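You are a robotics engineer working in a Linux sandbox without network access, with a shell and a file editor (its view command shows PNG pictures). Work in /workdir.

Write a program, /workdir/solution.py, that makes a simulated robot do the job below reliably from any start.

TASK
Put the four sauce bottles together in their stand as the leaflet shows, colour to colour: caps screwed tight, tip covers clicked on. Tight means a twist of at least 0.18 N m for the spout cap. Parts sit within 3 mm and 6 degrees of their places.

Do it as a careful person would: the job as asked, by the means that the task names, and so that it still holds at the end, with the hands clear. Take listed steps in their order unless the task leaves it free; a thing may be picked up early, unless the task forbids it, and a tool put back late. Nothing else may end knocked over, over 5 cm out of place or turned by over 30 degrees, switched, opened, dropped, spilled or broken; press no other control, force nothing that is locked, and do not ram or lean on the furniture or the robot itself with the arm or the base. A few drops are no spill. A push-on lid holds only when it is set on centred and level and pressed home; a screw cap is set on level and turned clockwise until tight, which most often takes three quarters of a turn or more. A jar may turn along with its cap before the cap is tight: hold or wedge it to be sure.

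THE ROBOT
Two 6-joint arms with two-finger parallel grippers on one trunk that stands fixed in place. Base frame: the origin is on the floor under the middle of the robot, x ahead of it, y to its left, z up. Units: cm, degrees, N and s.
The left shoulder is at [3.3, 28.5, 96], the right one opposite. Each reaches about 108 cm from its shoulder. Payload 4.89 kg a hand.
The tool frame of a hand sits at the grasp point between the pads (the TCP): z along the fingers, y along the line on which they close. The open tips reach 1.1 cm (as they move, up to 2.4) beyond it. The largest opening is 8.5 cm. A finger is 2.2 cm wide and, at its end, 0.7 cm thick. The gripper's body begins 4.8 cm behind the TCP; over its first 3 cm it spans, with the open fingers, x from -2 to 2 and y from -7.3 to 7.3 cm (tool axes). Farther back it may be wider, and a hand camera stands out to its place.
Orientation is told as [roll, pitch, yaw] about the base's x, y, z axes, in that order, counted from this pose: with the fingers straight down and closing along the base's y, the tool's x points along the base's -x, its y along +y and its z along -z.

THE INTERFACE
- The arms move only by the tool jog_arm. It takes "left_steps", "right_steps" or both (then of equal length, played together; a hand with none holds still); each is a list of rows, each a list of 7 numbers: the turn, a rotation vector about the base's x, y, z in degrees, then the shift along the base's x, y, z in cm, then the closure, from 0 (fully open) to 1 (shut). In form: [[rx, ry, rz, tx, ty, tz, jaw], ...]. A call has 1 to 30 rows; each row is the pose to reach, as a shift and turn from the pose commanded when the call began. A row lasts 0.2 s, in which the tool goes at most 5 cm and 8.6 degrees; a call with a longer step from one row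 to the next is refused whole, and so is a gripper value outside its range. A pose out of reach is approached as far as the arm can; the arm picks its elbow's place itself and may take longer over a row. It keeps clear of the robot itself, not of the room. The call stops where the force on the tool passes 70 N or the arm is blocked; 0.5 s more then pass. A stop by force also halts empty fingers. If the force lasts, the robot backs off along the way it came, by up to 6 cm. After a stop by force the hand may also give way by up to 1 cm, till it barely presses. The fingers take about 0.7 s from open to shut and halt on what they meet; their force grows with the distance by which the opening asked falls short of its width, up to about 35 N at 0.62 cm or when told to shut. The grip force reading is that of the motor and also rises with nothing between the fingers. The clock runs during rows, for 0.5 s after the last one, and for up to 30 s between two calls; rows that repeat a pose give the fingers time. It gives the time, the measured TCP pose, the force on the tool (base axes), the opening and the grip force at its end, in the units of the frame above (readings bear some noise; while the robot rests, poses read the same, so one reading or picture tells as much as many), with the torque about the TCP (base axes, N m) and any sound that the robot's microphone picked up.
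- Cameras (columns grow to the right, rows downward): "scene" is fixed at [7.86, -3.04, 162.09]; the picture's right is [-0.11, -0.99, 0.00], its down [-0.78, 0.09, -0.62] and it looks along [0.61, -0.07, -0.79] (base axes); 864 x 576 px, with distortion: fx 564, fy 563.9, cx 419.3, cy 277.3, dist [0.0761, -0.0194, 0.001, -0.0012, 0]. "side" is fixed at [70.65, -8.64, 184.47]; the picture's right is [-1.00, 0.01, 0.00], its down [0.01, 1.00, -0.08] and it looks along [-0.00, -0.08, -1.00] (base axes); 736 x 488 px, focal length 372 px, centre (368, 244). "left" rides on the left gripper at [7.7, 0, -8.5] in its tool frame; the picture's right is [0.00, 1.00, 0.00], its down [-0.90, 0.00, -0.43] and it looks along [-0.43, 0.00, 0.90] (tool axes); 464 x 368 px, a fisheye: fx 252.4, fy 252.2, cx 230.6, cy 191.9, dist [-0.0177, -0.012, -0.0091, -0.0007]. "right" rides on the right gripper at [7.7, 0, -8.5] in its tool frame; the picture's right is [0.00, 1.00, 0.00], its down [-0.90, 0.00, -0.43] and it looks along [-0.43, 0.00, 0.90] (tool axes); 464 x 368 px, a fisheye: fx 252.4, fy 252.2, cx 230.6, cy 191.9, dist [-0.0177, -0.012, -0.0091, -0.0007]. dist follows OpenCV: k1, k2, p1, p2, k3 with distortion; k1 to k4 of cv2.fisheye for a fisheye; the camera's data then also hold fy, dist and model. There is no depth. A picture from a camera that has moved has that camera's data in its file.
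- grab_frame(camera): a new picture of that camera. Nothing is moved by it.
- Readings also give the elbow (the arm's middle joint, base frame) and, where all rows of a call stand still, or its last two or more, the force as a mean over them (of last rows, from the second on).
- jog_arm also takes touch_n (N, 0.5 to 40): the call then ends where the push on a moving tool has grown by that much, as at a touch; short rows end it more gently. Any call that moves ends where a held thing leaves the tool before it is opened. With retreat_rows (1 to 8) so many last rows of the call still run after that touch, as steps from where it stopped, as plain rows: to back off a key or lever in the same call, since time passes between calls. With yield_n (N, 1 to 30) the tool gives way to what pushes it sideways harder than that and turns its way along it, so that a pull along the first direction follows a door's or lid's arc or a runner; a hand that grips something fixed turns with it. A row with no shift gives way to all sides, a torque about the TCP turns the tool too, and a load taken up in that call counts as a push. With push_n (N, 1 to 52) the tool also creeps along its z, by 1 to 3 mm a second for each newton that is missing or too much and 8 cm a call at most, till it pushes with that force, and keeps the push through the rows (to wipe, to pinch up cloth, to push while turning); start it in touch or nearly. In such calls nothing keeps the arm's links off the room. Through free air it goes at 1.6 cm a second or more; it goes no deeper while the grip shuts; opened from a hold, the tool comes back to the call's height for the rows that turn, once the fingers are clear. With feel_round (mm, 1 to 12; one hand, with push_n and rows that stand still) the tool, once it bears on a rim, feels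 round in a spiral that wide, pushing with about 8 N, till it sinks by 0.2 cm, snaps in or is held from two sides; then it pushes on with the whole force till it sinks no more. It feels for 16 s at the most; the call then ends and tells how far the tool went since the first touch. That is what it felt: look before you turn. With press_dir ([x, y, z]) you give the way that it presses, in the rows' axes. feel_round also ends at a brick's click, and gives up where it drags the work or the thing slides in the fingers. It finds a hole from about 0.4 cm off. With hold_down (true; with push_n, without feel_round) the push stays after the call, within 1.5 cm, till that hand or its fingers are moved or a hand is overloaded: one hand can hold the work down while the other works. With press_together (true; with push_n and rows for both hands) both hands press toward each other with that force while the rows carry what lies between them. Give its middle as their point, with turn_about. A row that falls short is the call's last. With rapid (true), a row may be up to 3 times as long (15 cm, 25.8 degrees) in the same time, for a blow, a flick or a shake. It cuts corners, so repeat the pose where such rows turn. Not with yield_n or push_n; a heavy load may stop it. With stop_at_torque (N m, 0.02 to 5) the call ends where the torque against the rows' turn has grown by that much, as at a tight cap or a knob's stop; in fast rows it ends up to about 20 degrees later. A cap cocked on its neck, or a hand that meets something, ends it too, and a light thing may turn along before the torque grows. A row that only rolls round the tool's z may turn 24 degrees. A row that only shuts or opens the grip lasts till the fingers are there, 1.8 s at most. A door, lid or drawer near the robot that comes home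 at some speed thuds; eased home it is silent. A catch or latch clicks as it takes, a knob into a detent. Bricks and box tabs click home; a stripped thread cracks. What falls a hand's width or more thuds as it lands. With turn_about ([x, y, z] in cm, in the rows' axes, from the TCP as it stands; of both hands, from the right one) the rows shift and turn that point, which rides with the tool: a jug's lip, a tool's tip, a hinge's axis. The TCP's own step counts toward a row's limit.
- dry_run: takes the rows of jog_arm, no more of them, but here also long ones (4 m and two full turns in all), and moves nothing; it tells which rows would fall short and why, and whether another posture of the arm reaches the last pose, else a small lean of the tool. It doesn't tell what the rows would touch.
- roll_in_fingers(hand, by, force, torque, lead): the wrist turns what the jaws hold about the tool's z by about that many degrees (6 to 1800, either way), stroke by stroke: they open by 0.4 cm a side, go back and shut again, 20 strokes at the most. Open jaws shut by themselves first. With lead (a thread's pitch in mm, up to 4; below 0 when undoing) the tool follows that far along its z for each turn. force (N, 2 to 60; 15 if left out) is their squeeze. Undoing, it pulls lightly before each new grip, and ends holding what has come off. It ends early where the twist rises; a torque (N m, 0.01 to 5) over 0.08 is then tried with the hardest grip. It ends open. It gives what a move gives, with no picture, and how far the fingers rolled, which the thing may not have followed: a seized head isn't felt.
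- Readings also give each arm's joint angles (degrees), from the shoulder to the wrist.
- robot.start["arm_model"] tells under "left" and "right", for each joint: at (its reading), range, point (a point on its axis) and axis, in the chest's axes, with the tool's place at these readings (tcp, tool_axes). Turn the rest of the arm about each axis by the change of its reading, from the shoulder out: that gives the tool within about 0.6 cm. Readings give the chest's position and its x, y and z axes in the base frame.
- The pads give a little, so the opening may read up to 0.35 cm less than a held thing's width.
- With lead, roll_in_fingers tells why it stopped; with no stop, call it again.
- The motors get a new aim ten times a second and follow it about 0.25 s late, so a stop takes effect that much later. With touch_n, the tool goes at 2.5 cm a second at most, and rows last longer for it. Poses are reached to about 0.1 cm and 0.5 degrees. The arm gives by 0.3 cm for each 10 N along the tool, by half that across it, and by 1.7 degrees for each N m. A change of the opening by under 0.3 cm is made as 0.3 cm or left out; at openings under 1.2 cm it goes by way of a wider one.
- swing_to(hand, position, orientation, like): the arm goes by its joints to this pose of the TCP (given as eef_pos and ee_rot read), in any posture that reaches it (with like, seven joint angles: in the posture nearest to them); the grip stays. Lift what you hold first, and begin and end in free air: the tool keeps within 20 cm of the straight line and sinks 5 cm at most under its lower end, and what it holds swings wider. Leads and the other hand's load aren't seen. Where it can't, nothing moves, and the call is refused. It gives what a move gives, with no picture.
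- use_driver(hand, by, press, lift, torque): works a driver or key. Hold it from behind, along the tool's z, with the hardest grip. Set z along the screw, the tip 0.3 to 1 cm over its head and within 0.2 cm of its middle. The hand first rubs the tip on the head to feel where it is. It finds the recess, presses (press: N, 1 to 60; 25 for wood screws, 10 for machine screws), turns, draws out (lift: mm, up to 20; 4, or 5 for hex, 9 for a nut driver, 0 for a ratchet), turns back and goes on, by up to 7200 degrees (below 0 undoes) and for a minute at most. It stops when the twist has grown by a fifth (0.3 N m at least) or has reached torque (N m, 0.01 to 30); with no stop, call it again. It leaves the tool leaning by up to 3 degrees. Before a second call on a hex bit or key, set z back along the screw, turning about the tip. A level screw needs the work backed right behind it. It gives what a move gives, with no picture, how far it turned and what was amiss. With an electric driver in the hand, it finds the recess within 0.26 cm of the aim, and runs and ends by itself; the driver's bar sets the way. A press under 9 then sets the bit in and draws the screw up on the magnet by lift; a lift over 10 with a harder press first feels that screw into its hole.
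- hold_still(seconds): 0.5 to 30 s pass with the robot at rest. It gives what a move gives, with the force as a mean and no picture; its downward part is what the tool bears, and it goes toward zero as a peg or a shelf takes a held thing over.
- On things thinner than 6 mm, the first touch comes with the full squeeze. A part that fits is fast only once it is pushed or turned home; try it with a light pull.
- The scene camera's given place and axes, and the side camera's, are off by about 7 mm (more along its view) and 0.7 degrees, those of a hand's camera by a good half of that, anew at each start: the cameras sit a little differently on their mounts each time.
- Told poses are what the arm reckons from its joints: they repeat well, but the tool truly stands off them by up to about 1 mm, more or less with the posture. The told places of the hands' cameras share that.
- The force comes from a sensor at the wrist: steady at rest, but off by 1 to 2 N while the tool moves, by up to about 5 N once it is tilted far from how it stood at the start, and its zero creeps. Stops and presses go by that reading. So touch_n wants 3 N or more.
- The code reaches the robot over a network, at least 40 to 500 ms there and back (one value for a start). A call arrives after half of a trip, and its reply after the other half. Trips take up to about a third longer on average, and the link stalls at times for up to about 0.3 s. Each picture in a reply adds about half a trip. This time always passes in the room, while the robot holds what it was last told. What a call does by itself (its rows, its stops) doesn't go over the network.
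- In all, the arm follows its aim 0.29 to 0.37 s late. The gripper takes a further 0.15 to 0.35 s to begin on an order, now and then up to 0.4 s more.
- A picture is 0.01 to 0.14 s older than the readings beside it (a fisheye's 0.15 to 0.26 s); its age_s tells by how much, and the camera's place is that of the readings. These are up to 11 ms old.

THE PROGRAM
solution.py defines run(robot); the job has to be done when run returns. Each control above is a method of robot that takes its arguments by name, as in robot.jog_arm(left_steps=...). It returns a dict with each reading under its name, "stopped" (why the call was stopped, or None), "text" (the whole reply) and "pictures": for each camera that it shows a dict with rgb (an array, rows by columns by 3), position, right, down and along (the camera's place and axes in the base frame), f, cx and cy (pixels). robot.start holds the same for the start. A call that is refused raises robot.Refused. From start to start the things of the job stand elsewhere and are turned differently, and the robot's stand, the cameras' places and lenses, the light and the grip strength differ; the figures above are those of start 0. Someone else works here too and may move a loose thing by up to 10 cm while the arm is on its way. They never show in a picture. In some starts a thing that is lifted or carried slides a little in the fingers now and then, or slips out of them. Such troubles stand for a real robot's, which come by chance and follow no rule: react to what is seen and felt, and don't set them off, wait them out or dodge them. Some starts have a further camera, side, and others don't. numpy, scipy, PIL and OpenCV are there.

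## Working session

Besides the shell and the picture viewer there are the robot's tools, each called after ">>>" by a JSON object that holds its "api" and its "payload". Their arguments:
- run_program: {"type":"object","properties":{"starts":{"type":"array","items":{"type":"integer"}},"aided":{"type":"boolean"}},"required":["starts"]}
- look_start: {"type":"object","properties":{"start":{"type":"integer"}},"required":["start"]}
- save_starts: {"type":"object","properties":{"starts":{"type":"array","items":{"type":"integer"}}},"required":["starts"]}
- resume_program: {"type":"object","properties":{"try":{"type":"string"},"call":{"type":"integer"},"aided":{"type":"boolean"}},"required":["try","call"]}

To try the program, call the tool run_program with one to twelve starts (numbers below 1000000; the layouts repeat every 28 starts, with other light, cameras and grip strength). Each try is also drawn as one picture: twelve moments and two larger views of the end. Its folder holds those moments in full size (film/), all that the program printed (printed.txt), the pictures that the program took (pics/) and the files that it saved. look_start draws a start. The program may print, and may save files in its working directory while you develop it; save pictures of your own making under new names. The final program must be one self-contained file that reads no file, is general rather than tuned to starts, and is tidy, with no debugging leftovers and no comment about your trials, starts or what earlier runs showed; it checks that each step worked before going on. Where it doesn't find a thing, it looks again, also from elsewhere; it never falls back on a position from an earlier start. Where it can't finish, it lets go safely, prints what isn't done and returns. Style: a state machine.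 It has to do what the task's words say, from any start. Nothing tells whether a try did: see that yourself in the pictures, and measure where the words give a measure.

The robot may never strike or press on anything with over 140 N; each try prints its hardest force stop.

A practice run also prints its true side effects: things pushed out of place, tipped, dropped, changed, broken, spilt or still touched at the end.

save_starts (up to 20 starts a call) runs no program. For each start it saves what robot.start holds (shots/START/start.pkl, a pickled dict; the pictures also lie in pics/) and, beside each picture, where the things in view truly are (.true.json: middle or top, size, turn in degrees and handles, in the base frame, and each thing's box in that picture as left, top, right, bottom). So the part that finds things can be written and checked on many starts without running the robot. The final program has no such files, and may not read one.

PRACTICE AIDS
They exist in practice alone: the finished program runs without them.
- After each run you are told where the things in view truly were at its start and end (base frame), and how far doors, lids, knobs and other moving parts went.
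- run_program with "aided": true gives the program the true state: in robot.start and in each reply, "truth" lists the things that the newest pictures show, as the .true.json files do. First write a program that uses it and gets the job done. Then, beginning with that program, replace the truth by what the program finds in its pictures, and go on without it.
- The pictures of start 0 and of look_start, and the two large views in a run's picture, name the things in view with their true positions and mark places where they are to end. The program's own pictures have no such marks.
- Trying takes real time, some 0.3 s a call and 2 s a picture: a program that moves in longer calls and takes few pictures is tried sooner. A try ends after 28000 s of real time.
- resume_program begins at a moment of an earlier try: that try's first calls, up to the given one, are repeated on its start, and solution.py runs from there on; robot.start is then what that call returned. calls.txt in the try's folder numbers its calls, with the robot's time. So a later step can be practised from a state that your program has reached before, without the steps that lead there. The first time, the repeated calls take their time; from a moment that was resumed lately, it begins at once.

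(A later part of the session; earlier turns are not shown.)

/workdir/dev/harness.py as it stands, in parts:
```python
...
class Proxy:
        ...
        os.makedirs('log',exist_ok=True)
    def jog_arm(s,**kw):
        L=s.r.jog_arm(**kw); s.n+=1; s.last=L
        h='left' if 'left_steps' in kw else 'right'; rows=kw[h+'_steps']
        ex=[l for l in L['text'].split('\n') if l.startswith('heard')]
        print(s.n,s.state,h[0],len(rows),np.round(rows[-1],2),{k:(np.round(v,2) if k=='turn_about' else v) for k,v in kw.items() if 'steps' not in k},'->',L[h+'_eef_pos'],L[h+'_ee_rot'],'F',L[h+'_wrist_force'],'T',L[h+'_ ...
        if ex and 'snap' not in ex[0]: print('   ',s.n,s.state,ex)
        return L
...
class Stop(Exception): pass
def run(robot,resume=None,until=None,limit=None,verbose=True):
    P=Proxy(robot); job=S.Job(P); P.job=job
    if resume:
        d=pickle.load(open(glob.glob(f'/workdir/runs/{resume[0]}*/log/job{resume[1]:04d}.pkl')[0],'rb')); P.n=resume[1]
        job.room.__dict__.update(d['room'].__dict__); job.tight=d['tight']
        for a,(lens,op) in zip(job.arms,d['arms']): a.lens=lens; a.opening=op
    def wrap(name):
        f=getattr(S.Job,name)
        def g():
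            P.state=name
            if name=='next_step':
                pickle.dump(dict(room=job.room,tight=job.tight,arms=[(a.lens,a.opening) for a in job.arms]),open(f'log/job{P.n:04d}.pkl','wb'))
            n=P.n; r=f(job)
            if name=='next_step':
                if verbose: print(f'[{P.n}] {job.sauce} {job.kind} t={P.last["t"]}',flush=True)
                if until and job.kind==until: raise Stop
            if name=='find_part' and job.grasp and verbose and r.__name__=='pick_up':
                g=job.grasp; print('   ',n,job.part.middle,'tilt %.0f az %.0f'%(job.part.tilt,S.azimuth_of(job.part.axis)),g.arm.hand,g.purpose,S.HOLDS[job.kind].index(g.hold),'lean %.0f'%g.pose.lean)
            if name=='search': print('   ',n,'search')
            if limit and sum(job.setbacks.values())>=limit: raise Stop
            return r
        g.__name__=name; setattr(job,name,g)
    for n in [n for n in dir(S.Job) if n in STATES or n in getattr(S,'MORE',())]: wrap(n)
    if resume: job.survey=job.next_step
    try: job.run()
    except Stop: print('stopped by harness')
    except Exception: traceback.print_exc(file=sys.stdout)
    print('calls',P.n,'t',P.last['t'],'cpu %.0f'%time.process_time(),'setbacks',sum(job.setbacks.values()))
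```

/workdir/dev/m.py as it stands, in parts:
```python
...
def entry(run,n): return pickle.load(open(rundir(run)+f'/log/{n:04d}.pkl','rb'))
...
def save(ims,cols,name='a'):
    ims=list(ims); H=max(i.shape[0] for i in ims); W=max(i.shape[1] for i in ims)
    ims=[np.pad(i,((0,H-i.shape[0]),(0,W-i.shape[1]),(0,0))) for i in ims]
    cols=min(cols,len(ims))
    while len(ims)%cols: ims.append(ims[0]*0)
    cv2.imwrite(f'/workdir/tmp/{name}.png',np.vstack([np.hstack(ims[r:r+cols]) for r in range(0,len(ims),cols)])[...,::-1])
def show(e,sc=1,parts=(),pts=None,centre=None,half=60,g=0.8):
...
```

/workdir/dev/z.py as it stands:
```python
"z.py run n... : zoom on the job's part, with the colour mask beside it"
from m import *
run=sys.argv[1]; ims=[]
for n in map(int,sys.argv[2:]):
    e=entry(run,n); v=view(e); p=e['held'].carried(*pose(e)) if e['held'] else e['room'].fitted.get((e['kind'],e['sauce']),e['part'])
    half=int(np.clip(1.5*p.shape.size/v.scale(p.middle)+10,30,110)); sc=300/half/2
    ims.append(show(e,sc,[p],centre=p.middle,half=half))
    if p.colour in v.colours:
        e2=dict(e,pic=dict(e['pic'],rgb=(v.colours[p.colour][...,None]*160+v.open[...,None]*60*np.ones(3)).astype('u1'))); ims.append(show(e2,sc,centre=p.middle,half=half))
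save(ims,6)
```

```bash
cd /workdir; cd runs/030*; ls; du -sh *; cd log; ls | awk '/^[0-9]/{n=$0; sub(/.pkl/,"",n); if (n+0>760) print}' | xargs rm; cd ..; ls pics | wc -l; ls pics | sort -n | tail -n +200 | (cd pics; xargs rm); head -n 520 trace.txt > t; mv t trace.txt; cd /workdir; du -sh runs/030*
cd dev; python - <<'E'
s=open('harness.py').read()
s=s.replace('''    def jog_arm(s,**kw):
''','''    def jog_arm(s,**kw):
        s.k+=1
        if s.k>s.most or time.time()-s.t0>s.secs: raise Stop
''').replace("s.k=0\n","s.k=0; s.t0=time.time()\n")
s=s.replace("def run(robot,resume=None,until=None,limit=None,verbose=True):\n    P=Proxy(robot);","def run(robot,resume=None,until=None,limit=None,verbose=True,most=1500,secs=1500):\n    P=Proxy(robot); P.most=most; P.secs=secs;")
open('harness.py','w').write(s)
E
grep -n "most\|secs" harness.py; cd ..; awk '$1>=300 && $1<=332' runs/030*/trace.txt | cut -c1-260
```

```text
calls.txt
film
film.png
log
pics
printed.txt
solution.py
trace.txt
348K	calls.txt
3.2M	film
1.4M	film.png
5.2G	log
1.4G	pics
112K	printed.txt
4.0K	solution.py
1.8M	trace.txt
10348
91M	runs/030_start0
13:        if s.k>s.most or time.time()-s.t0>s.secs: raise Stop
28:def run(robot,resume=None,until=None,limit=None,verbose=True,most=1500,secs=1500):
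29:    P=Proxy(robot); P.most=most; P.secs=secs; job=S.Job(P); P.job=job
300 pick_up picture right
301 pick_up r 2 [ 0.2  -0.2   0.05 -0.06  0.09 -0.03  0.33] {} -> [79.34, -27.75, 79.96] [-0.2, 0.2, 0.0] F [0.2, 0.5, 0.0] T [-0.08, 0.03, 0.03] w 5.68   t 551.7
302 pick_up r 5 [ 0.2  -0.2   0.05  0.03 -0.02 -4.55  0.33] {'touch_n': 6.0} -> [79.34, -27.73, 75.38] [0.2, -0.4, 0.5] F [-0.2, 0.3, 0.5] T [-0.07, -0.04, 0.02] w 5.68   t 554.5
303 pick_up r 2 [-0.2   0.4  -0.45  0.03 -0.04  0.03  0.33] {} -> [79.36, -27.84, 75.4] [-0.2, 0.2, 0.0] F [0.1, 0.2, 0.3] T [-0.06, 0.01, 0.01] w 5.68   t 555.5
304 pick_up r 3 [0. 0. 0. 0. 0. 0. 1.] {} -> [79.36, -27.83, 75.41] [-0.2, 0.2, 0.0] F [0.1, 0.2, 0.7] T [-0.05, -0.01, 0.02] w 4.41   t 557.5
305 pick_up r 4 [0.  0.  0.  0.  0.  4.5 1. ] {} -> [79.34, -27.84, 79.93] [-0.2, 0.2, 0.0] F [0.1, 0.2, -0.5] T [-0.05, -0.01, 0.02] w 4.41   t 559.0
306 bring r 18 [  0.27  -0.11  44.97 -18.48  30.85  14.66   1.  ] {} -> [60.9, 3.11, 94.54] [0.2, -0.2, 44.8] F [0.8, 0.1, 0.4] T [-0.06, 0.1, 0.0] w 4.41   t 563.4
307 bring picture right
308 set_on r 3 [-0.14 -0.23 -0.   -1.9  -2.03  0.    1.  ] {} -> [59.01, 1.04, 94.54] [-0.1, 0.0, 44.7] F [0.4, 0.4, -0.3] T [-0.1, 0.05, 0.0] w 4.41   t 564.8
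309 set_on r 4 [ 0.21 -0.16  0.1  -0.01  0.04 -5.02  1.  ] {} -> [58.97, 1.07, 89.52] [-0.1, -0.6, 44.8] F [0.4, 0.3, 0.3] T [-0.06, 0.05, 0.02] w 4.41   t 566.3
310 set_on r 20 [ 0.    0.    0.   -0.   -0.   -2.25  1.  ] {'touch_n': 4} -> [58.97, 1.05, 88.43] [-0.2, -0.5, 44.8] F [0.1, 0.2, 1.5] T [-0.12, 0.06, 0.03] w 4.41 stopped in row 13 (right hand): the force on the tool changed by as much as was asked; the comm
311 run_down r 25 [  -0.   -0. -180.    0.    0.    0.    1.] {'turn_about': array([ 0.01,  0.06, -0.  ]), 'push_n': 12} -> [59.12, 1.21, 88.23] [0.0, 0.0, -135.2] F [0.0, -0.3, 11.6] T [-0.06, 0.08, 0.02] w 4.41   t 575.2
312 run_down r 3 [0.   0.   0.   0.   0.   0.   0.37] {} -> [59.14, 1.22, 88.25] [-0.1, -0.2, -135.2] F [0.1, 0.2, -0.1] T [-0.06, 0.01, 0.01] w 5.45   t 577.5
313 run_down r 22 [  0.     0.   155.     0.     0.     0.     0.37] {'turn_about': array([-0.16, -0.11, -0.  ])} -> [58.7, 1.04, 87.63] [-0.1, -0.6, 20.0] F [0.6, 0.2, 0.2] T [-0.05, 0.09, 0.02] w 5.45   t 582.7
314 run_down r 22 [  0.     0.   155.     0.     0.     0.     0.37] {'turn_about': array([ 0.28,  0.07, -0.  ])} -> [59.24, 1.07, 87.64] [0.0, -0.6, 174.6] F [0.2, 0.2, 0.1] T [-0.04, 0.03, 0.01] w 5.45   t 587.8
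315 run_down r 3 [0. 0. 0. 0. 0. 0. 1.] {} -> [59.24, 1.07, 87.66] [0.0, -0.6, 174.7] F [0.1, 0.2, 0.0] T [-0.05, 0.01, 0.02] w 4.47   t 589.7
316 run_down r 22 [  -0.   -0. -155.    0.    0.    0.    1.] {'turn_about': array([-0.26,  0.04, -0.  ]), 'push_n': 12} -> [58.86, 1.07, 87.5] [-0.1, -0.8, 19.9] F [1.8, -0.4, 12.4] T [0.03, 0.0, 0.0] w 4.47   t 594.8
317 run_down r 22 [  -0.   -0. -155.    0.    0.    0.    1.] {'turn_about': array([0.12, 0.04, 0.  ]), 'push_n': 12} -> [59.02, 1.16, 87.37] [0.5, -0.3, -135.1] F [0.7, -0.3, 12.1] T [-0.09, -0.02, 0.02] w 4.47   t 599.9
318 run_down r 3 [0.   0.   0.   0.   0.   0.   0.37] {} -> [59.02, 1.13, 87.4] [0.5, -0.3, -135.1] F [0.1, 0.1, 0.2] T [-0.03, 0.02, 0.01] w 5.37   t 601.8
319 run_down r 22 [  0.     0.   155.     0.     0.     0.     0.37] {'turn_about': array([-0.04, -0.02,  0.  ])} -> [58.9, 1.14, 86.87] [-0.1, -0.5, 19.8] F [0.5, 0.3, -0.3] T [-0.05, 0.08, 0.0] w 5.37   t 606.9
320 run_down r 22 [  0.     0.   155.     0.     0.     0.     0.37] {'turn_about': array([ 0.08, -0.03,  0.  ])} -> [58.98, 1.03, 86.8] [0.0, -0.6, 175.0] F [0.7, -0.1, 0.1] T [0.0, 0.09, 0.01] w 5.37   t 612.0
321 run_down r 3 [0. 0. 0. 0. 0. 0. 1.] {} -> [58.98, 1.04, 86.81] [0.0, -0.6, 175.0] F [0.5, 0.2, 0.2] T [-0.05, 0.07, 0.01] w 4.47   t 613.9
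322 run_down r 22 [  -0.   -0. -155.    0.    0.    0.    1.] {'turn_about': array([0.  , 0.07, 0.  ]), 'push_n': 12} -> [59.05, 1.23, 86.72] [-0.2, -0.8, 19.9] F [-0.5, -1.2, 12.0] T [-0.11, 0.08, 0.0] w 4.47   t 619.1
323 run_down r 22 [  -0.   -0. -155.    0.    0.    0.    1.] {'turn_about': array([-0.07, -0.12,  0.  ]), 'push_n': 12} -> [59.0, 0.95, 86.72] [0.0, -0.4, -135.1] F [0.2, -0.2, 11.8] T [-0.16, 0.15, 0.04] w 4.47   t 624.2
324 run_down r 3 [0.   0.   0.   0.   0.   0.   0.37] {} -> [59.01, 0.94, 86.74] [-0.1, -0.4, -135.1] F [0.1, 0.4, 0.4] T [-0.06, 0.0, 0.01] w 5.37   t 626.3
325 run_down r 8 [ 0.    0.   40.    0.    0.    0.    0.37] {'turn_about': array([-0.03,  0.17,  0.  ])} -> [58.94, 0.95, 86.12] [0.0, -0.5, -95.1] F [0.3, 0.4, -0.1] T [-0.1, 0.06, 0.01] w 5.37   t 628.6
326 run_down r 3 [0. 0. 0. 0. 0. 0. 1.] {} -> [58.93, 1.0, 86.24] [0.1, -0.4, -95.1] F [0.0, 0.0, 2.8] T [-0.02, 0.11, 0.0] w 4.61   t 630.9
327 run_down r 8 [ -0.  -0. -40.   0.   0.   0.   1.] {'turn_about': array([0.05, 0.11, 0.  ]), 'push_n': 12} -> [58.98, 1.08, 86.17] [-0.1, -0.1, -135.0] F [-0.2, 1.2, 12.1] T [-0.05, 0.11, 0.02] w 4.61   t 633.2
328 run_down r 3 [0.   0.   0.   0.   0.   0.   0.37] {} -> [58.97, 1.12, 86.23] [-0.1, -0.1, -135.0] F [0.4, 0.2, 0.0] T [-0.05, 0.07, -0.01] w 5.37   t 635.8
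329 run_down r 5 [0.   0.   0.   0.   0.   6.   0.37] {} -> [58.92, 1.0, 91.7] [-0.1, -0.1, -135.0] F [0.3, 0.4, -0.4] T [-0.09, 0.05, 0.01] w 5.37   t 637.5
330 check_fit r 3 [0.  0.  0.  0.  0.  0.  0.3] {} -> [58.92, 1.0, 91.69] [-0.1, -0.1, -135.0] F [0.2, 0.3, -0.5] T [-0.06, 0.03, 0.01] w 5.97   t 639.1
331 check_fit picture right
332 find_part r 20 [  0.02  -0.14  15.    36.23 -28.48  -5.4    0.3 ] {} -> [95.09, -27.44, 86.28] [-0.2, -0.3, -119.9] F [0.6, 0.6, 0.7] T [-0.11, 0.05, 0.02] w 5.97   t 644.2
```

```bash
cd /workdir; awk '$1>=454 && $1<=572' runs/030*/trace.txt | sed 's/the torque against the turn grew by as much as was asked/TQ/; s/turn_about.: array//; s/tighten//' | cut -c1-215
```

```text
454  r 20 [ -6.13 -37.71  94.41  -4.9    7.12   5.59   0.32] {} -> [69.37, -6.79, 97.12] [34.0, -2.1, -48.3] F [2.2, 1.3, -0.4] T [-0.12, 0.22, 0.04] w 5.97   t 966.5
455  r 20 [-33.63 -60.42  63.73 -14.92   2.88 -10.99   0.32] {} -> [54.47, -3.9, 86.09] [0.1, -61.6, 44.4] F [3.9, 1.9, -0.8] T [-0.03, 0.17, 0.18] w 5.97   t 971.2
456  r 3 [ 0.25 -0.32  0.48 -0.71 -0.2  -3.    0.32] {} -> [53.74, -4.12, 83.08] [-0.3, -62.3, 45.5] F [4.3, 2.1, -0.6] T [-0.06, 0.21, 0.21] w 5.97   t 972.5
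457  r 6 [-0.11  0.31 -0.27  4.39  4.39 -3.28  0.32] {'touch_n': 6.0} -> [58.13, 0.26, 79.77] [0.5, -62.0, 44.7] F [3.7, 1.4, -1.1] T [0.0, 0.12, 0.22] w 5.97   t 976.2
458  r 3 [0.   0.   0.   0.   0.   0.   0.46] {} -> [58.11, 0.28, 79.81] [0.0, -61.7, 44.7] F [3.9, 1.9, -0.5] T [0.06, 0.14, 0.23] w 4.84   t 977.9
459  l 20 [  0.31  -0.07   4.96  29.28 -24.68  -6.89   0.33] {} -> [59.33, 30.2, 105.08] [0.3, 0.1, 4.9] F [-0.7, -0.7, 0.7] T [0.07, -0.08, -0.01] w 5.71   t 982.7
460  l 12 [ -0.29  -0.13   2.44  -0.35 -29.09 -11.54   0.33] {} -> [59.02, 1.19, 93.54] [-0.4, 0.2, 7.1] F [-0.3, -0.5, 0.3] T [0.07, -0.02, -0.01] w 5.71   t 985.8
461  l 5 [ 0.42 -0.15  0.24 -0.04 -0.08 -6.    0.33] {'touch_n': 6.0} -> [58.94, 1.09, 87.59] [0.0, -0.1, 7.5] F [0.0, -1.3, 0.5] T [0.19, 0.02, -0.01] w 5.71   t 989.1
462  l 3 [0. 0. 0. 0. 0. 0. 1.] {} -> [58.94, 1.14, 87.6] [0.0, -0.1, 7.5] F [-0.9, -0.2, 3.1] T [0.16, -0.04, 0.0] w 4.47   t 991.6
463  l 15 [ -0.  -0. -60.   0.   0.   0.   1.] {'([ 0.04, -0.03, -0.  ]), 'stop_at_torque': 0.07} -> [58.95, 1.16, 87.56] [0.1, 0.0, -52.2] F [-0.7, 0.4, -0.1] T [0.12, -0.06, 0.0] w 4.47   t 996.1
464  l 3 [0.   0.   0.   0.   0.   0.   0.33] {} -> [58.95, 1.16, 87.56] [0.1, 0.0, -52.2] F [-0.5, -0.8, 0.1] T [0.11, -0.05, -0.01] w 5.68   t 997.8
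465  l 10 [ 0.    0.   59.54  0.    0.    0.    0.33] {'([ 0.03, -0.05, -0.  ])} -> [58.93, 1.08, 87.58] [0.2, 0.0, 7.1] F [-0.4, -0.6, -0.1] T [0.09, -0.04, 0.0] w 5.68   t 1000.5
466  l 3 [0. 0. 0. 0. 0. 0. 1.] {} -> [58.93, 1.1, 87.59] [0.3, 0.0, 7.1] F [-0.7, 0.5, 3.2] T [0.09, -0.05, -0.01] w 4.47   t 1002.8
467  l 15 [ -0.  -0. -60.   0.   0.   0.   1.] {'([ 0.05,  0.01, -0.  ]), 'stop_at_torque': 0.07} -> [58.95, 1.15, 87.52] [0.2, 0.2, -52.6] F [-0.9, -0.2, 0.2] T [0.25, -0.14, 0.02] w 4.47   t 1007.7
468  l 3 [0.   0.   0.   0.   0.   0.   0.33] {} -> [58.95, 1.12, 87.53] [-0.1, -0.2, -53.1] F [-0.3, -0.6, 0.0] T [0.08, -0.01, 0.0] w 5.68   t 1009.5
469  l 10 [ 0.    0.   60.44  0.    0.    0.    0.33] {'([ 0.03, -0.01, -0.  ])} -> [58.95, 1.12, 87.54] [-0.1, -0.2, 7.4] F [-0.3, -1.1, 0.7] T [0.16, -0.02, -0.02] w 5.68   t 1012.1
470  l 3 [0. 0. 0. 0. 0. 0. 1.] {} -> [58.95, 1.11, 87.56] [0.0, -0.2, 7.4] F [-0.4, -0.3, 0.9] T [0.21, 0.01, -0.01] w 4.44   t 1013.8
471  l 15 [ -0.  -0. -60.   0.   0.   0.   1.] {'([ 0.03,  0.  , -0.  ]), 'stop_at_torque': 0.07} -> [58.96, 1.15, 87.51] [0.0, 0.0, -52.3] F [-0.3, -0.1, 0.5] T [0.08, -0.02, 0.01] w 4.44   t 1019.1
472  l 3 [0.   0.   0.   0.   0.   0.   0.33] {} -> [58.96, 1.15, 87.51] [0.0, 0.0, -52.3] F [-0.3, -0.5, 0.4] T [0.07, -0.01, -0.02] w 5.63   t 1020.8
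473  l 10 [ 0.    0.   59.64  0.    0.    0.    0.33] {'([ 0.02, -0.04, -0.  ])} -> [58.96, 1.09, 87.54] [0.0, 0.0, 7.1] F [-0.5, -0.9, 0.7] T [0.12, -0.04, -0.02] w 5.68   t 1023.5
474  l 3 [0. 0. 0. 0. 0. 0. 1.] {} -> [58.96, 1.12, 87.56] [0.1, 0.0, 7.1] F [-0.1, 0.0, 0.8] T [0.09, 0.02, -0.01] w 4.47   t 1025.2
475  l 15 [ -0.  -0. -60.   0.   0.   0.   1.] {'([ 0.02, -0.01, -0.  ]), 'stop_at_torque': 0.07} -> [58.96, 1.15, 87.51] [-0.1, 0.0, -52.6] F [0.4, 0.0, 0.6] T [0.21, 0.0, 0.01] w 4.47   t 1030.5
476  l 3 [0.   0.   0.   0.   0.   0.   0.33] {} -> [58.96, 1.05, 87.55] [0.3, -0.3, -52.6] F [-0.5, -0.7, 0.7] T [0.1, -0.06, 0.0] w 5.68   t 1032.4
477  l 10 [ 0.    0.   59.94  0.    0.    0.    0.33] {'([ 0.02,  0.06, -0.  ])} -> [59.02, 1.07, 87.56] [0.3, -0.4, 7.3] F [-0.3, -1.2, 0.1] T [0.17, -0.02, -0.02] w 5.68   t 1035.1
478  l 3 [0. 0. 0. 0. 0. 0. 1.] {} -> [59.02, 1.1, 87.58] [0.0, -0.3, 7.3] F [-0.3, -0.1, 0.5] T [0.11, 0.01, -0.01] w 4.47   t 1036.8
479  l 15 [ -0.  -0. -60.   0.   0.   0.   1.] {'([-0.04,  0.01, -0.  ]), 'stop_at_torque': 0.07} -> [58.99, 1.07, 87.53] [-0.1, 0.0, -52.8] F [-0.7, -0.5, 0.9] T [0.08, -0.13, -0.02] w 4.47   t 1042.1
480  l 3 [0.   0.   0.   0.   0.   0.   0.33] {} -> [58.99, 1.07, 87.54] [0.1, -0.1, -52.8] F [-0.4, -0.5, 0.2] T [0.08, -0.04, -0.01] w 5.68   t 1044.0
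481  l 10 [ 0.    0.   60.14  0.    0.    0.    0.33] {'([-0.01,  0.04, -0.  ])} -> [59.0, 1.07, 87.56] [0.1, -0.2, 7.3] F [0.2, -0.3, 0.5] T [0.06, 0.04, -0.02] w 5.68   t 1046.7
482  l 3 [0. 0. 0. 0. 0. 0. 1.] {} -> [59.0, 1.09, 87.57] [0.2, -0.2, 7.3] F [0.2, -0.2, 0.2] T [0.03, 0.13, -0.01] w 4.47   t 1048.6
483  l 15 [ -0.  -0. -60.   0.   0.   0.   1.] {'([-0.02,  0.02, -0.  ]), 'stop_at_torque': 0.07} -> [58.97, 1.08, 87.52] [0.1, 0.2, -52.7] F [-0.2, -1.2, 0.4] T [0.19, 0.02, 0.0] w 4.47   t 1052.3
484  l 3 [0.   0.   0.   0.   0.   0.   0.33] {} -> [59.01, 1.07, 87.53] [0.1, 0.2, -52.7] F [-0.5, -1.2, 0.2] T [0.18, -0.05, -0.02] w 5.68   t 1054.2
485  l 10 [ 0.    0.   60.04  0.    0.    0.    0.33] {'([-0.03,  0.04, -0.  ])} -> [59.02, 1.12, 87.53] [0.3, -0.2, 7.1] F [0.0, -0.5, 0.2] T [0.07, 0.03, -0.03] w 5.68   t 1057.0
486  l 3 [0. 0. 0. 0. 0. 0. 1.] {} -> [59.02, 1.12, 87.54] [0.3, -0.2, 7.3] F [-1.0, -0.3, 2.2] T [0.04, 0.06, -0.05] w 4.47   t 1059.5
487  l 15 [ -0.  -0. -60.   0.   0.   0.   1.] {'([-0.04, -0.01, -0.  ]), 'stop_at_torque': 0.07} -> [59.02, 1.12, 87.47] [0.0, 0.0, -52.8] F [0.3, -0.7, 0.4] T [0.1, 0.09, 0.0] w 4.47   t 1064.0
488  l 3 [0.   0.   0.   0.   0.   0.   0.33] {} -> [59.02, 1.08, 87.58] [0.0, 0.0, -52.8] F [0.0, -0.5, 0.3] T [0.08, 0.02, -0.03] w 5.68   t 1065.7
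489  l 10 [ 0.    0.   60.14  0.    0.    0.    0.33] {'([-0.04,  0.03, -0.  ])} -> [59.05, 1.17, 87.59] [0.0, 0.0, 7.4] F [-0.6, -0.6, 0.1] T [0.07, -0.07, -0.02] w 5.68   t 1068.4
490  l 2 [ 0.    0.   -0.06 -0.07 -0.06 -0.05  0.33] {} -> [58.94, 1.11, 87.5] [0.0, 0.0, 7.4] F [-0.7, -0.8, 0.3] T [0.11, -0.08, -0.02] w 5.68   t 1069.5
491  l 3 [0. 0. 0. 0. 0. 0. 1.] {} -> [58.94, 1.12, 87.52] [0.1, 0.0, 7.4] F [-1.0, -0.3, 0.9] T [0.07, -0.05, -0.03] w 4.47   t 1071.4
492  l 15 [ -0.  -0. -60.   0.   0.   0.   1.] {'([ 0.04, -0.01, -0.  ]), 'stop_at_torque': 0.07} -> [59.0, 1.16, 87.45] [0.0, 0.2, -52.3] F [-2.3, -0.1, 0.5] T [0.09, 0.13, 0.02] w 4.47   t 1076.7
493  l 3 [0.   0.   0.   0.   0.   0.   0.33] {} -> [59.03, 1.16, 87.48] [0.2, -0.1, -52.7] F [-0.9, -0.8, 0.3] T [0.09, -0.1, -0.02] w 5.68   t 1078.4
494  l 10 [ 0.    0.   60.04  0.    0.    0.    0.33] {'([-0.05, -0.05,  0.  ])} -> [58.97, 1.17, 87.49] [0.3, -0.1, 7.2] F [-0.2, -1.3, 0.5] T [0.19, -0.01, -0.02] w 5.68   t 1081.1
495  l 3 [0. 0. 0. 0. 0. 0. 1.] {} -> [58.99, 1.14, 87.54] [0.2, -0.1, 7.2] F [-0.5, -0.8, 0.3] T [0.16, -0.17, -0.04] w 4.47   t 1083.4
496  l 15 [ -0.  -0. -60.   0.   0.   0.   1.] {'([-0.01, -0.03, -0.  ]), 'stop_at_torque': 0.07} -> [59.0, 1.14, 87.52] [0.2, -0.1, -18.7] F [-0.8, -0.5, 0.1] T [0.12, -0.04, -0.08] w 4.47 stopped in row 7 (left ha
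497  l 3 [-0.  -0.  -2.5  0.   0.   0.   1. ] {'([-0.02, -0.03, -0.  ])} -> [59.0, 1.13, 87.52] [0.2, -0.1, -20.9] F [-0.4, -0.5, 1.0] T [0.06, -0.06, 0.0] w 4.47   t 1087.5
498  l 3 [-0.  -0.  -2.5  0.   0.   0.   1. ] {'([-0.02, -0.02, -0.  ])} -> [59.01, 1.13, 87.53] [0.1, -0.1, -22.6] F [0.0, -1.1, 0.9] T [0.08, 0.04, 0.47] w 4.47   t 1088.8
499  l 3 [0.   0.   0.   0.   0.   0.   0.33] {} -> [59.01, 1.13, 87.53] [0.1, -0.1, -23.6] F [-0.3, -0.6, 0.2] T [0.08, -0.01, -0.02] w 5.68   t 1090.5
500  l 5 [0.   0.   0.   0.   0.   6.   0.33] {} -> [58.96, 1.15, 93.49] [0.1, -0.1, -23.6] F [0.3, -1.2, 0.1] T [0.17, 0.07, -0.02] w 5.68   t 1092.2
501  r 3 [0.   0.   0.   0.   0.   0.   0.32] {} -> [58.11, 0.27, 79.78] [-0.1, -61.6, 44.8] F [4.0, 1.6, -1.6] T [0.04, 0.11, 0.22] w 5.8   t 1093.9
502  r 5 [ 0.    0.    0.   -4.37 -4.37  3.29  0.32] {} -> [53.77, -4.14, 83.08] [-0.1, -61.6, 44.8] F [4.3, 1.5, -1.3] T [0.03, 0.18, 0.26] w 5.8   t 1095.7
503  l 20 [ -0.03   0.11  15.73 -13.05  48.33  17.82   0.33] {} -> [45.9, 49.45, 111.33] [0.3, -0.2, -8.0] F [0.5, -0.6, 0.3] T [0.09, 0.09, -0.03] w 5.68   t 1100.6
504  l 12 [ -0.29   0.22   8.   -15.9    5.55   0.67   0.33] {} -> [30.04, 55.01, 112.02] [-0.1, 0.3, 0.3] F [0.7, -1.4, 0.4] T [0.2, 0.12, -0.02] w 5.68   t 1103.7
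505  r 5 [ 0.32 -0.25  0.25  5.13 -4.95  0.01  0.32] {} -> [58.88, -9.05, 83.09] [0.4, -62.0, 44.3] F [3.8, 1.9, -1.0] T [-0.03, 0.16, 0.19] w 5.8   t 1105.4
506  r 6 [-0.13 -0.13  0.31  4.39  4.33 -3.29  0.32] {'touch_n': 6.0} -> [63.27, -4.75, 79.75] [-0.4, -62.3, 45.5] F [3.6, 1.4, -0.9] T [-0.02, 0.14, 0.2] w 5.8   t 1109.1
507  r 3 [0.   0.   0.   0.   0.   0.   0.46] {} -> [63.25, -4.74, 79.79] [-1.0, -62.0, 46.1] F [3.6, 1.5, -1.0] T [-0.04, 0.15, 0.19] w 4.84   t 1110.6
508  l 20 [  0.18  -0.19   3.78  31.29 -19.39  -2.98   0.33] {} -> [61.32, 35.61, 109.01] [0.0, -0.1, 3.9] F [0.2, -0.7, 0.8] T [0.1, 0.05, -0.02] w 5.68   t 1115.5
509  l 16 [ -0.01   0.1    2.82   2.8  -39.48 -15.47   0.33] {} -> [64.13, -3.86, 93.57] [-0.1, 0.1, 6.6] F [-0.2, -0.5, 0.5] T [0.07, 0.02, 0.0] w 5.68   t 1119.4
510  l 6 [ 0.11 -0.09  0.12 -0.01 -0.01 -6.03  0.33] {'touch_n': 6.0} -> [64.12, -3.86, 87.52] [0.4, 0.0, 7.1] F [-0.3, -1.3, 1.2] T [0.17, -0.03, -0.01] w 5.68   t 1122.7
511  l 3 [0. 0. 0. 0. 0. 0. 1.] {} -> [64.11, -3.87, 87.55] [0.2, 0.1, 7.1] F [-0.2, -1.5, 0.9] T [0.27, -0.01, -0.01] w 4.44   t 1124.6
512  l 15 [ -0.  -0. -60.   0.   0.   0.   1.] {'([ 0.01,  0.  , -0.  ]), 'stop_at_torque': 0.07} -> [64.11, -3.85, 87.5] [0.2, 0.1, -52.9] F [0.3, -1.2, 0.7] T [0.17, 0.06, 0.01] w 4.44   t 1130.3
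513  l 3 [0.   0.   0.   0.   0.   0.   0.33] {} -> [64.1, -3.86, 87.5] [0.2, 0.1, -52.9] F [0.2, -1.3, 0.6] T [0.19, 0.05, -0.02] w 5.68   t 1132.0
514  l 10 [ 0.    0.   59.62  0.    0.    0.    0.33] {'([ 0.02, -0.01,  0.  ])} -> [64.11, -3.86, 87.51] [0.2, 0.1, 6.5] F [-0.1, -0.9, 1.0] T [0.12, 0.02, -0.01] w 5.68   t 1134.7
515  l 3 [0. 0. 0. 0. 0. 0. 1.] {} -> [64.11, -3.86, 87.52] [0.2, 0.1, 6.5] F [-0.2, -0.6, 1.2] T [0.07, 0.0, -0.01] w 4.47   t 1137.0
516  l 15 [ -0.  -0. -60.   0.   0.   0.   1.] {'([ 0.01, -0.01, -0.  ]), 'stop_at_torque': 0.07} -> [64.1, -3.85, 87.47] [0.2, 0.0, -53.3] F [-0.8, -1.0, 0.7] T [0.13, -0.12, 0.01] w 4.47   t 1142.7
517  l 3 [0.   0.   0.   0.   0.   0.   0.33] {} -> [64.09, -3.85, 87.51] [0.2, 0.0, -53.3] F [-0.4, -0.7, 0.6] T [0.09, -0.03, -0.01] w 5.68   t 1144.4
518  l 10 [ 0.    0.   60.02  0.    0.    0.    0.33] {'([ 0.03, -0.02, -0.  ])} -> [64.11, -3.93, 87.55] [0.3, 0.0, 6.3] F [0.1, -0.2, 1.0] T [0.01, 0.03, -0.03] w 5.68   t 1147.1
519  l 3 [0. 0. 0. 0. 0. 0. 1.] {} -> [64.11, -3.9, 87.57] [0.4, 0.0, 6.5] F [0.1, 0.3, 0.9] T [0.04, 0.07, -0.01] w 4.44   t 1149.0
520  l 15 [ -0.  -0. -60.   0.   0.   0.   1.] {'([ 0.01,  0.03, -0.  ]), 'stop_at_torque': 0.07} -> [64.13, -3.83, 87.51] [0.2, 0.0, -53.2] F [-0.2, -1.3, 0.4] T [0.2, -0.05, -0.02] w 4.44   t 1152.8
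521  l 3 [0.   0.   0.   0.   0.   0.   0.33] {} -> [64.13, -3.83, 87.51] [0.2, 0.0, -53.2] F [-0.4, -1.3, 0.5] T [0.18, -0.04, -0.02] w 5.63   t 1154.5
522  l 10 [ 0.    0.   59.92  0.    0.    0.    0.33] {'([-0.01, -0.04, -0.  ])} -> [64.13, -3.83, 87.52] [0.3, 0.0, 6.5] F [-0.4, -1.8, 0.7] T [0.24, -0.03, -0.03] w 5.63   t 1157.2
523  l 3 [0. 0. 0. 0. 0. 0. 1.] {} -> [64.13, -3.84, 87.53] [0.3, 0.0, 6.5] F [-0.1, -2.1, 0.8] T [0.28, -0.01, -0.02] w 4.47   t 1159.1
524  l 15 [ -0.  -0. -60.   0.   0.   0.   1.] {'([-0.01, -0.03, -0.  ]), 'stop_at_torque': 0.07} -> [64.13, -3.86, 87.52] [0.3, 0.0, -8.9] F [-0.5, -0.3, 1.1] T [0.17, -0.03, -0.04] w 4.47 stopped in row 4 (left ha
525  l 3 [-0.  -0.  -2.5  0.   0.   0.   1. ] {'([-0.01, -0.01, -0.  ])} -> [64.13, -3.85, 87.52] [0.3, 0.0, -11.3] F [-0.3, -0.8, 0.4] T [0.16, 0.02, 0.01] w 4.47   t 1162.5
526  l 3 [-0.  -0.  -2.5  0.   0.   0.   1. ] {'([-0.01, -0.02, -0.  ])} -> [64.13, -3.85, 87.51] [0.3, -0.1, -13.8] F [-0.6, -0.6, 0.6] T [0.11, -0.04, 0.0] w 4.47   t 1163.8
527  l 3 [-0.  -0.  -2.5  0.   0.   0.   1. ] {'([-0.01, -0.02, -0.  ])} -> [64.12, -3.84, 87.51] [0.3, -0.1, -16.4] F [-0.2, -0.7, 0.5] T [0.11, 0.0, 0.01] w 4.47   t 1165.1
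528  l 3 [-0.  -0.  -2.5  0.   0.   0.   1. ] {'([ 0.  , -0.03, -0.  ])} -> [64.12, -3.84, 87.51] [0.3, -0.1, -18.9] F [0.0, -0.9, 0.8] T [0.13, 0.01, 0.01] w 4.47   t 1166.4
529  l 3 [-0.  -0.  -2.5  0.   0.   0.   1. ] {'([ 0.  , -0.03, -0.  ])} -> [64.12, -3.84, 87.51] [0.3, -0.1, -21.3] F [-0.1, -1.5, 0.7] T [0.2, 0.0, 0.02] w 4.47   t 1167.7
530  l 3 [-0.  -0.  -2.5  0.   0.   0.   1. ] {'([ 0.  , -0.03, -0.  ])} -> [64.12, -3.84, 87.51] [0.3, -0.1, -23.9] F [-0.1, -0.6, 0.5] T [0.07, -0.01, 0.01] w 4.47   t 1169.0
531  l 3 [-0.  -0.  -2.5  0.   0.   0.   1. ] {'([ 0.  , -0.03, -0.  ])} -> [64.12, -3.83, 87.5] [0.3, -0.1, -26.4] F [0.0, -1.0, 0.4] T [0.16, 0.0, 0.0] w 4.47   t 1170.3
532  l 3 [-0.  -0.  -2.5  0.   0.   0.   1. ] {'([ 0.  , -0.04,  0.  ])} -> [64.12, -3.83, 87.5] [0.3, -0.1, -28.6] F [-0.2, -1.2, 0.8] T [0.16, 0.0, 0.0] w 4.47   t 1171.6
533  l 3 [-0.  -0.  -2.5  0.   0.   0.   1. ] {'([ 0.  , -0.04,  0.  ])} -> [64.12, -3.83, 87.5] [0.3, -0.1, -31.3] F [-0.1, -0.9, 0.5] T [0.13, -0.01, 0.02] w 4.47   t 1172.9
534  l 3 [-0.  -0.  -2.5  0.   0.   0.   1. ] {'([ 0.  , -0.04,  0.  ])} -> [64.12, -3.83, 87.5] [0.3, -0.1, -33.6] F [0.5, -1.6, 1.2] T [0.23, 0.08, 0.01] w 4.47   t 1174.2
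535  l 3 [-0.  -0.  -2.5  0.   0.   0.   1. ] {'([ 0.  , -0.04,  0.  ])} -> [64.12, -3.83, 87.5] [0.3, -0.1, -36.1] F [-0.3, -1.7, 1.4] T [0.22, -0.01, 0.03] w 4.47   t 1175.5
536  l 3 [-0.  -0.  -2.5  0.   0.   0.   1. ] {'([ 0.  , -0.04,  0.  ])} -> [64.12, -3.83, 87.49] [0.3, -0.1, -38.7] F [-0.3, -1.1, 0.9] T [0.16, -0.01, 0.03] w 4.47   t 1176.8
537  l 3 [-0.  -0.  -2.5  0.   0.   0.   1. ] {'([ 0.  , -0.04,  0.  ])} -> [64.12, -3.83, 87.49] [0.3, -0.1, -41.3] F [-0.5, -1.7, 0.5] T [0.24, -0.06, 0.02] w 4.47   t 1178.1
538  l 3 [-0.  -0.  -2.5  0.   0.   0.   1. ] {'([ 0.  , -0.04,  0.  ])} -> [64.12, -3.83, 87.49] [0.3, -0.1, -43.9] F [-0.2, -1.3, 0.7] T [0.18, -0.02, 0.01] w 4.47   t 1179.5
539  l 3 [-0.  -0.  -2.5  0.   0.   0.   1. ] {'([ 0.  , -0.04,  0.  ])} -> [64.12, -3.83, 87.49] [0.3, -0.1, -46.1] F [0.1, -1.6, 0.6] T [0.23, 0.02, 0.0] w 4.47   t 1180.8
540  l 3 [-0.  -0.  -2.5  0.   0.   0.   1. ] {'([ 0.  , -0.04,  0.  ])} -> [64.12, -3.82, 87.49] [0.3, -0.1, -48.7] F [0.3, -1.1, 1.1] T [0.14, 0.07, 0.02] w 4.47   t 1182.1
541  l 3 [-0.  -0.  -2.5  0.   0.   0.   1. ] {'([ 0.  , -0.05,  0.  ])} -> [64.12, -3.82, 87.48] [0.3, -0.1, -51.2] F [-0.8, -1.2, 0.1] T [0.17, -0.1, 0.02] w 4.47   t 1183.4
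542  l 3 [-0.  -0.  -2.5  0.   0.   0.   1. ] {'([ 0.  , -0.05,  0.  ])} -> [64.12, -3.82, 87.48] [0.3, -0.1, -53.8] F [-0.4, -1.4, 0.2] T [0.2, -0.05, 0.0] w 4.47   t 1184.7
543  l 3 [-0.  -0.  -2.5  0.   0.   0.   1. ] {'([ 0.  , -0.05,  0.  ])} -> [64.12, -3.82, 87.48] [0.3, -0.1, -56.5] F [-0.5, -1.5, 1.0] T [0.19, -0.03, 0.01] w 4.47   t 1186.0
544  l 3 [-0.  -0.  -2.5  0.   0.   0.   1. ] {'([ 0.  , -0.05,  0.  ])} -> [64.12, -3.82, 87.48] [0.3, -0.1, -58.7] F [-0.2, -1.4, 0.6] T [0.19, 0.01, 0.0] w 4.47   t 1187.3
545  l 3 [-0.  -0.  -2.5  0.   0.   0.   1. ] {'([ 0.  , -0.05,  0.  ])} -> [64.13, -3.82, 87.48] [0.3, -0.1, -61.2] F [-0.8, -0.5, 0.6] T [0.06, -0.09, 0.01] w 4.47   t 1188.6
546  l 3 [-0.  -0.  -2.5  0.   0.   0.   1. ] {'([-0.01, -0.05,  0.  ])} -> [64.13, -3.82, 87.47] [0.3, -0.1, -63.6] F [-0.2, -1.8, 1.1] T [0.26, 0.0, 0.02] w 4.47   t 1189.9
547  l 3 [-0.  -0.  -2.5  0.   0.   0.   1. ] {'([-0.01, -0.05,  0.  ])} -> [64.13, -3.82, 87.47] [0.3, -0.1, -66.1] F [-0.2, -0.6, 0.6] T [0.1, -0.02, 0.02] w 4.47   t 1191.2
548  l 3 [0.   0.   0.   0.   0.   0.   0.33] {} -> [64.11, -3.84, 87.55] [0.3, -0.1, -66.1] F [-0.4, -0.8, 0.9] T [0.11, -0.04, -0.01] w 5.68   t 1192.9
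549  l 12 [ 0.    0.   72.82  0.    0.    0.    0.33] {'([ 0.01, -0.03, -0.  ])} -> [64.09, -3.89, 87.54] [0.4, -0.1, 6.3] F [-0.1, -1.3, 1.1] T [0.17, 0.01, -0.02] w 5.68   t 1196.0
550  l 3 [0. 0. 0. 0. 0. 0. 1.] {} -> [64.1, -3.88, 87.55] [0.4, -0.1, 6.3] F [-0.2, -1.1, 3.8] T [0.19, 0.02, -0.01] w 4.41   t 1198.3
551  l 15 [ -0.  -0. -60.   0.   0.   0.   1.] {'([ 0.02,  0.01, -0.  ]), 'stop_at_torque': 0.07} -> [64.1, -3.85, 87.51] [0.4, -0.2, -53.2] F [-0.3, -1.1, 0.9] T [0.16, -0.06, 0.0] w 4.41   t 1204.0
552  l 3 [0.   0.   0.   0.   0.   0.   0.33] {} -> [64.1, -3.85, 87.51] [0.4, -0.1, -53.7] F [-0.3, -1.1, 0.4] T [0.14, -0.03, -0.03] w 5.71   t 1205.7
553  l 10 [ 0.    0.   60.42  0.    0.    0.    0.33] {'([ 0.02, -0.02, -0.  ])} -> [64.06, -3.89, 87.5] [0.5, -0.1, 6.9] F [-0.2, -1.4, 1.2] T [0.19, -0.01, -0.02] w 5.71   t 1208.4
554  l 3 [0. 0. 0. 0. 0. 0. 1.] {} -> [64.06, -3.87, 87.51] [0.4, -0.1, 6.9] F [-0.6, -1.0, 0.6] T [0.16, -0.08, -0.02] w 4.47   t 1210.9
555  l 15 [ -0.  -0. -60.   0.   0.   0.   1.] {'([ 0.06,  0.  , -0.  ]), 'stop_at_torque': 0.07} -> [64.06, -3.85, 87.5] [0.4, -0.1, -13.2] F [-0.7, -0.9, 0.2] T [0.13, -0.09, -0.04] w 4.47 stopped in row 5 (left h
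556  l 3 [-0.  -0.  -2.5  0.   0.   0.   1. ] {'([ 0.06, -0.02,  0.  ])} -> [64.06, -3.85, 87.49] [0.4, -0.1, -15.7] F [-0.6, -1.2, 0.1] T [0.2, -0.05, 0.04] w 4.47   t 1215.0
557  l 3 [-0.  -0.  -2.5  0.   0.   0.   1. ] {'([ 0.06, -0.02,  0.  ])} -> [64.06, -3.85, 87.49] [0.4, -0.1, -18.3] F [0.5, -1.3, 0.7] T [0.18, 0.05, 0.04] w 4.47   t 1216.3
558  l 3 [-0.  -0.  -2.5  0.   0.   0.   1. ] {'([ 0.06, -0.02,  0.  ])} -> [64.06, -3.85, 87.49] [0.4, -0.1, -20.8] F [0.0, -1.5, 0.9] T [0.22, -0.01, 0.02] w 4.47   t 1217.5
559  l 3 [-0.  -0.  -2.5  0.   0.   0.   1. ] {'([ 0.06, -0.02,  0.  ])} -> [64.06, -3.84, 87.49] [0.4, -0.2, -23.4] F [0.3, -1.3, 0.8] T [0.18, 0.08, 0.02] w 4.47   t 1218.8
560  l 3 [-0.  -0.  -2.5  0.   0.   0.   1. ] {'([ 0.06, -0.03,  0.  ])} -> [64.06, -3.84, 87.49] [0.4, -0.2, -25.8] F [0.0, -0.8, 0.9] T [0.11, 0.03, 0.01] w 4.47   t 1220.2
561  l 3 [-0.  -0.  -2.5  0.   0.   0.   1. ] {'([ 0.06, -0.03,  0.  ])} -> [64.06, -3.84, 87.48] [0.4, -0.2, -28.4] F [-0.5, -1.3, 0.7] T [0.18, -0.03, 0.01] w 4.47   t 1221.4
562  l 3 [-0.  -0.  -2.5  0.   0.   0.   1. ] {'([ 0.06, -0.03,  0.  ])} -> [64.06, -3.84, 87.48] [0.4, -0.2, -31.0] F [-0.8, -1.1, 0.7] T [0.15, -0.1, 0.01] w 4.47   t 1222.7
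563  l 3 [-0.  -0.  -2.5  0.   0.   0.   1. ] {'([ 0.06, -0.03,  0.  ])} -> [64.06, -3.84, 87.48] [0.4, -0.2, -33.3] F [-0.4, -0.8, 0.4] T [0.11, -0.06, 0.06] w 4.47   t 1224.0
564  l 3 [-0.  -0.  -2.5  0.   0.   0.   1. ] {'([ 0.06, -0.03,  0.  ])} -> [64.08, -3.83, 87.5] [0.4, -0.2, -35.8] F [-0.3, -1.1, 1.0] T [0.16, -0.07, 0.03] w 4.47   t 1225.3
565  l 3 [-0.  -0.  -2.5  0.   0.   0.   1. ] {'([ 0.04, -0.04,  0.  ])} -> [64.08, -3.83, 87.5] [0.4, -0.2, -38.3] F [-0.9, -0.8, 0.6] T [0.13, -0.07, 0.06] w 4.47   t 1226.6
566  l 3 [-0.  -0.  -2.5  0.   0.   0.   1. ] {'([ 0.04, -0.04,  0.  ])} -> [64.08, -3.83, 87.5] [0.3, -0.2, -40.5] F [-0.8, -1.6, 0.6] T [0.16, -0.08, 0.12] w 4.47   t 1227.9
567  l 3 [-0.  -0.  -2.5  0.   0.   0.   1. ] {'([ 0.04, -0.04,  0.  ])} -> [64.08, -3.83, 87.5] [0.4, -0.2, -43.0] F [-0.8, -0.5, 0.6] T [0.07, -0.04, 0.08] w 4.47   t 1229.2
568  l 3 [-0.  -0.  -2.5  0.   0.   0.   1. ] {'([ 0.04, -0.04,  0.  ])} -> [64.07, -3.84, 87.51] [0.2, -0.3, -45.1] F [-0.8, -0.8, 0.9] T [-0.01, 0.02, 0.3] w 4.47   t 1230.5
569  l 3 [0.   0.   0.   0.   0.   0.   0.33] {} -> [64.08, -3.81, 87.51] [0.5, 0.0, -45.8] F [0.0, -0.9, 0.6] T [0.12, 0.01, -0.02] w 5.68   t 1232.2
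570  l 5 [0.   0.   0.   0.   0.   6.   0.33] {} -> [64.08, -3.8, 93.52] [0.5, 0.0, -45.8] F [-0.2, -0.9, 0.4] T [0.13, 0.0, -0.03] w 5.68   t 1233.9
571  r 3 [0.   0.   0.   0.   0.   0.   0.32] {} -> [63.25, -4.73, 79.8] [-1.0, -62.0, 46.1] F [4.1, 1.5, -1.3] T [-0.01, 0.14, 0.26] w 5.83   t 1235.6
572  r 5 [ 0.    0.    0.   -4.37 -4.37  3.29  0.32] {} -> [58.91, -9.08, 83.11] [-1.0, -62.0, 46.1] F [3.9, 1.6, -1.7] T [0.05, 0.11, 0.23] w 5.83   t 1237.3
```

```bash
cd /workdir/dev; python z.py 030 690 693 696 698 704; python - <<'E'
import sys; sys.path.insert(0,'/workdir/dev')
from m import *
save([show(entry('030',n),1.3) for n in (690,693,331,367,418,453)],3,'b')
E
```

```text
(no output)
```

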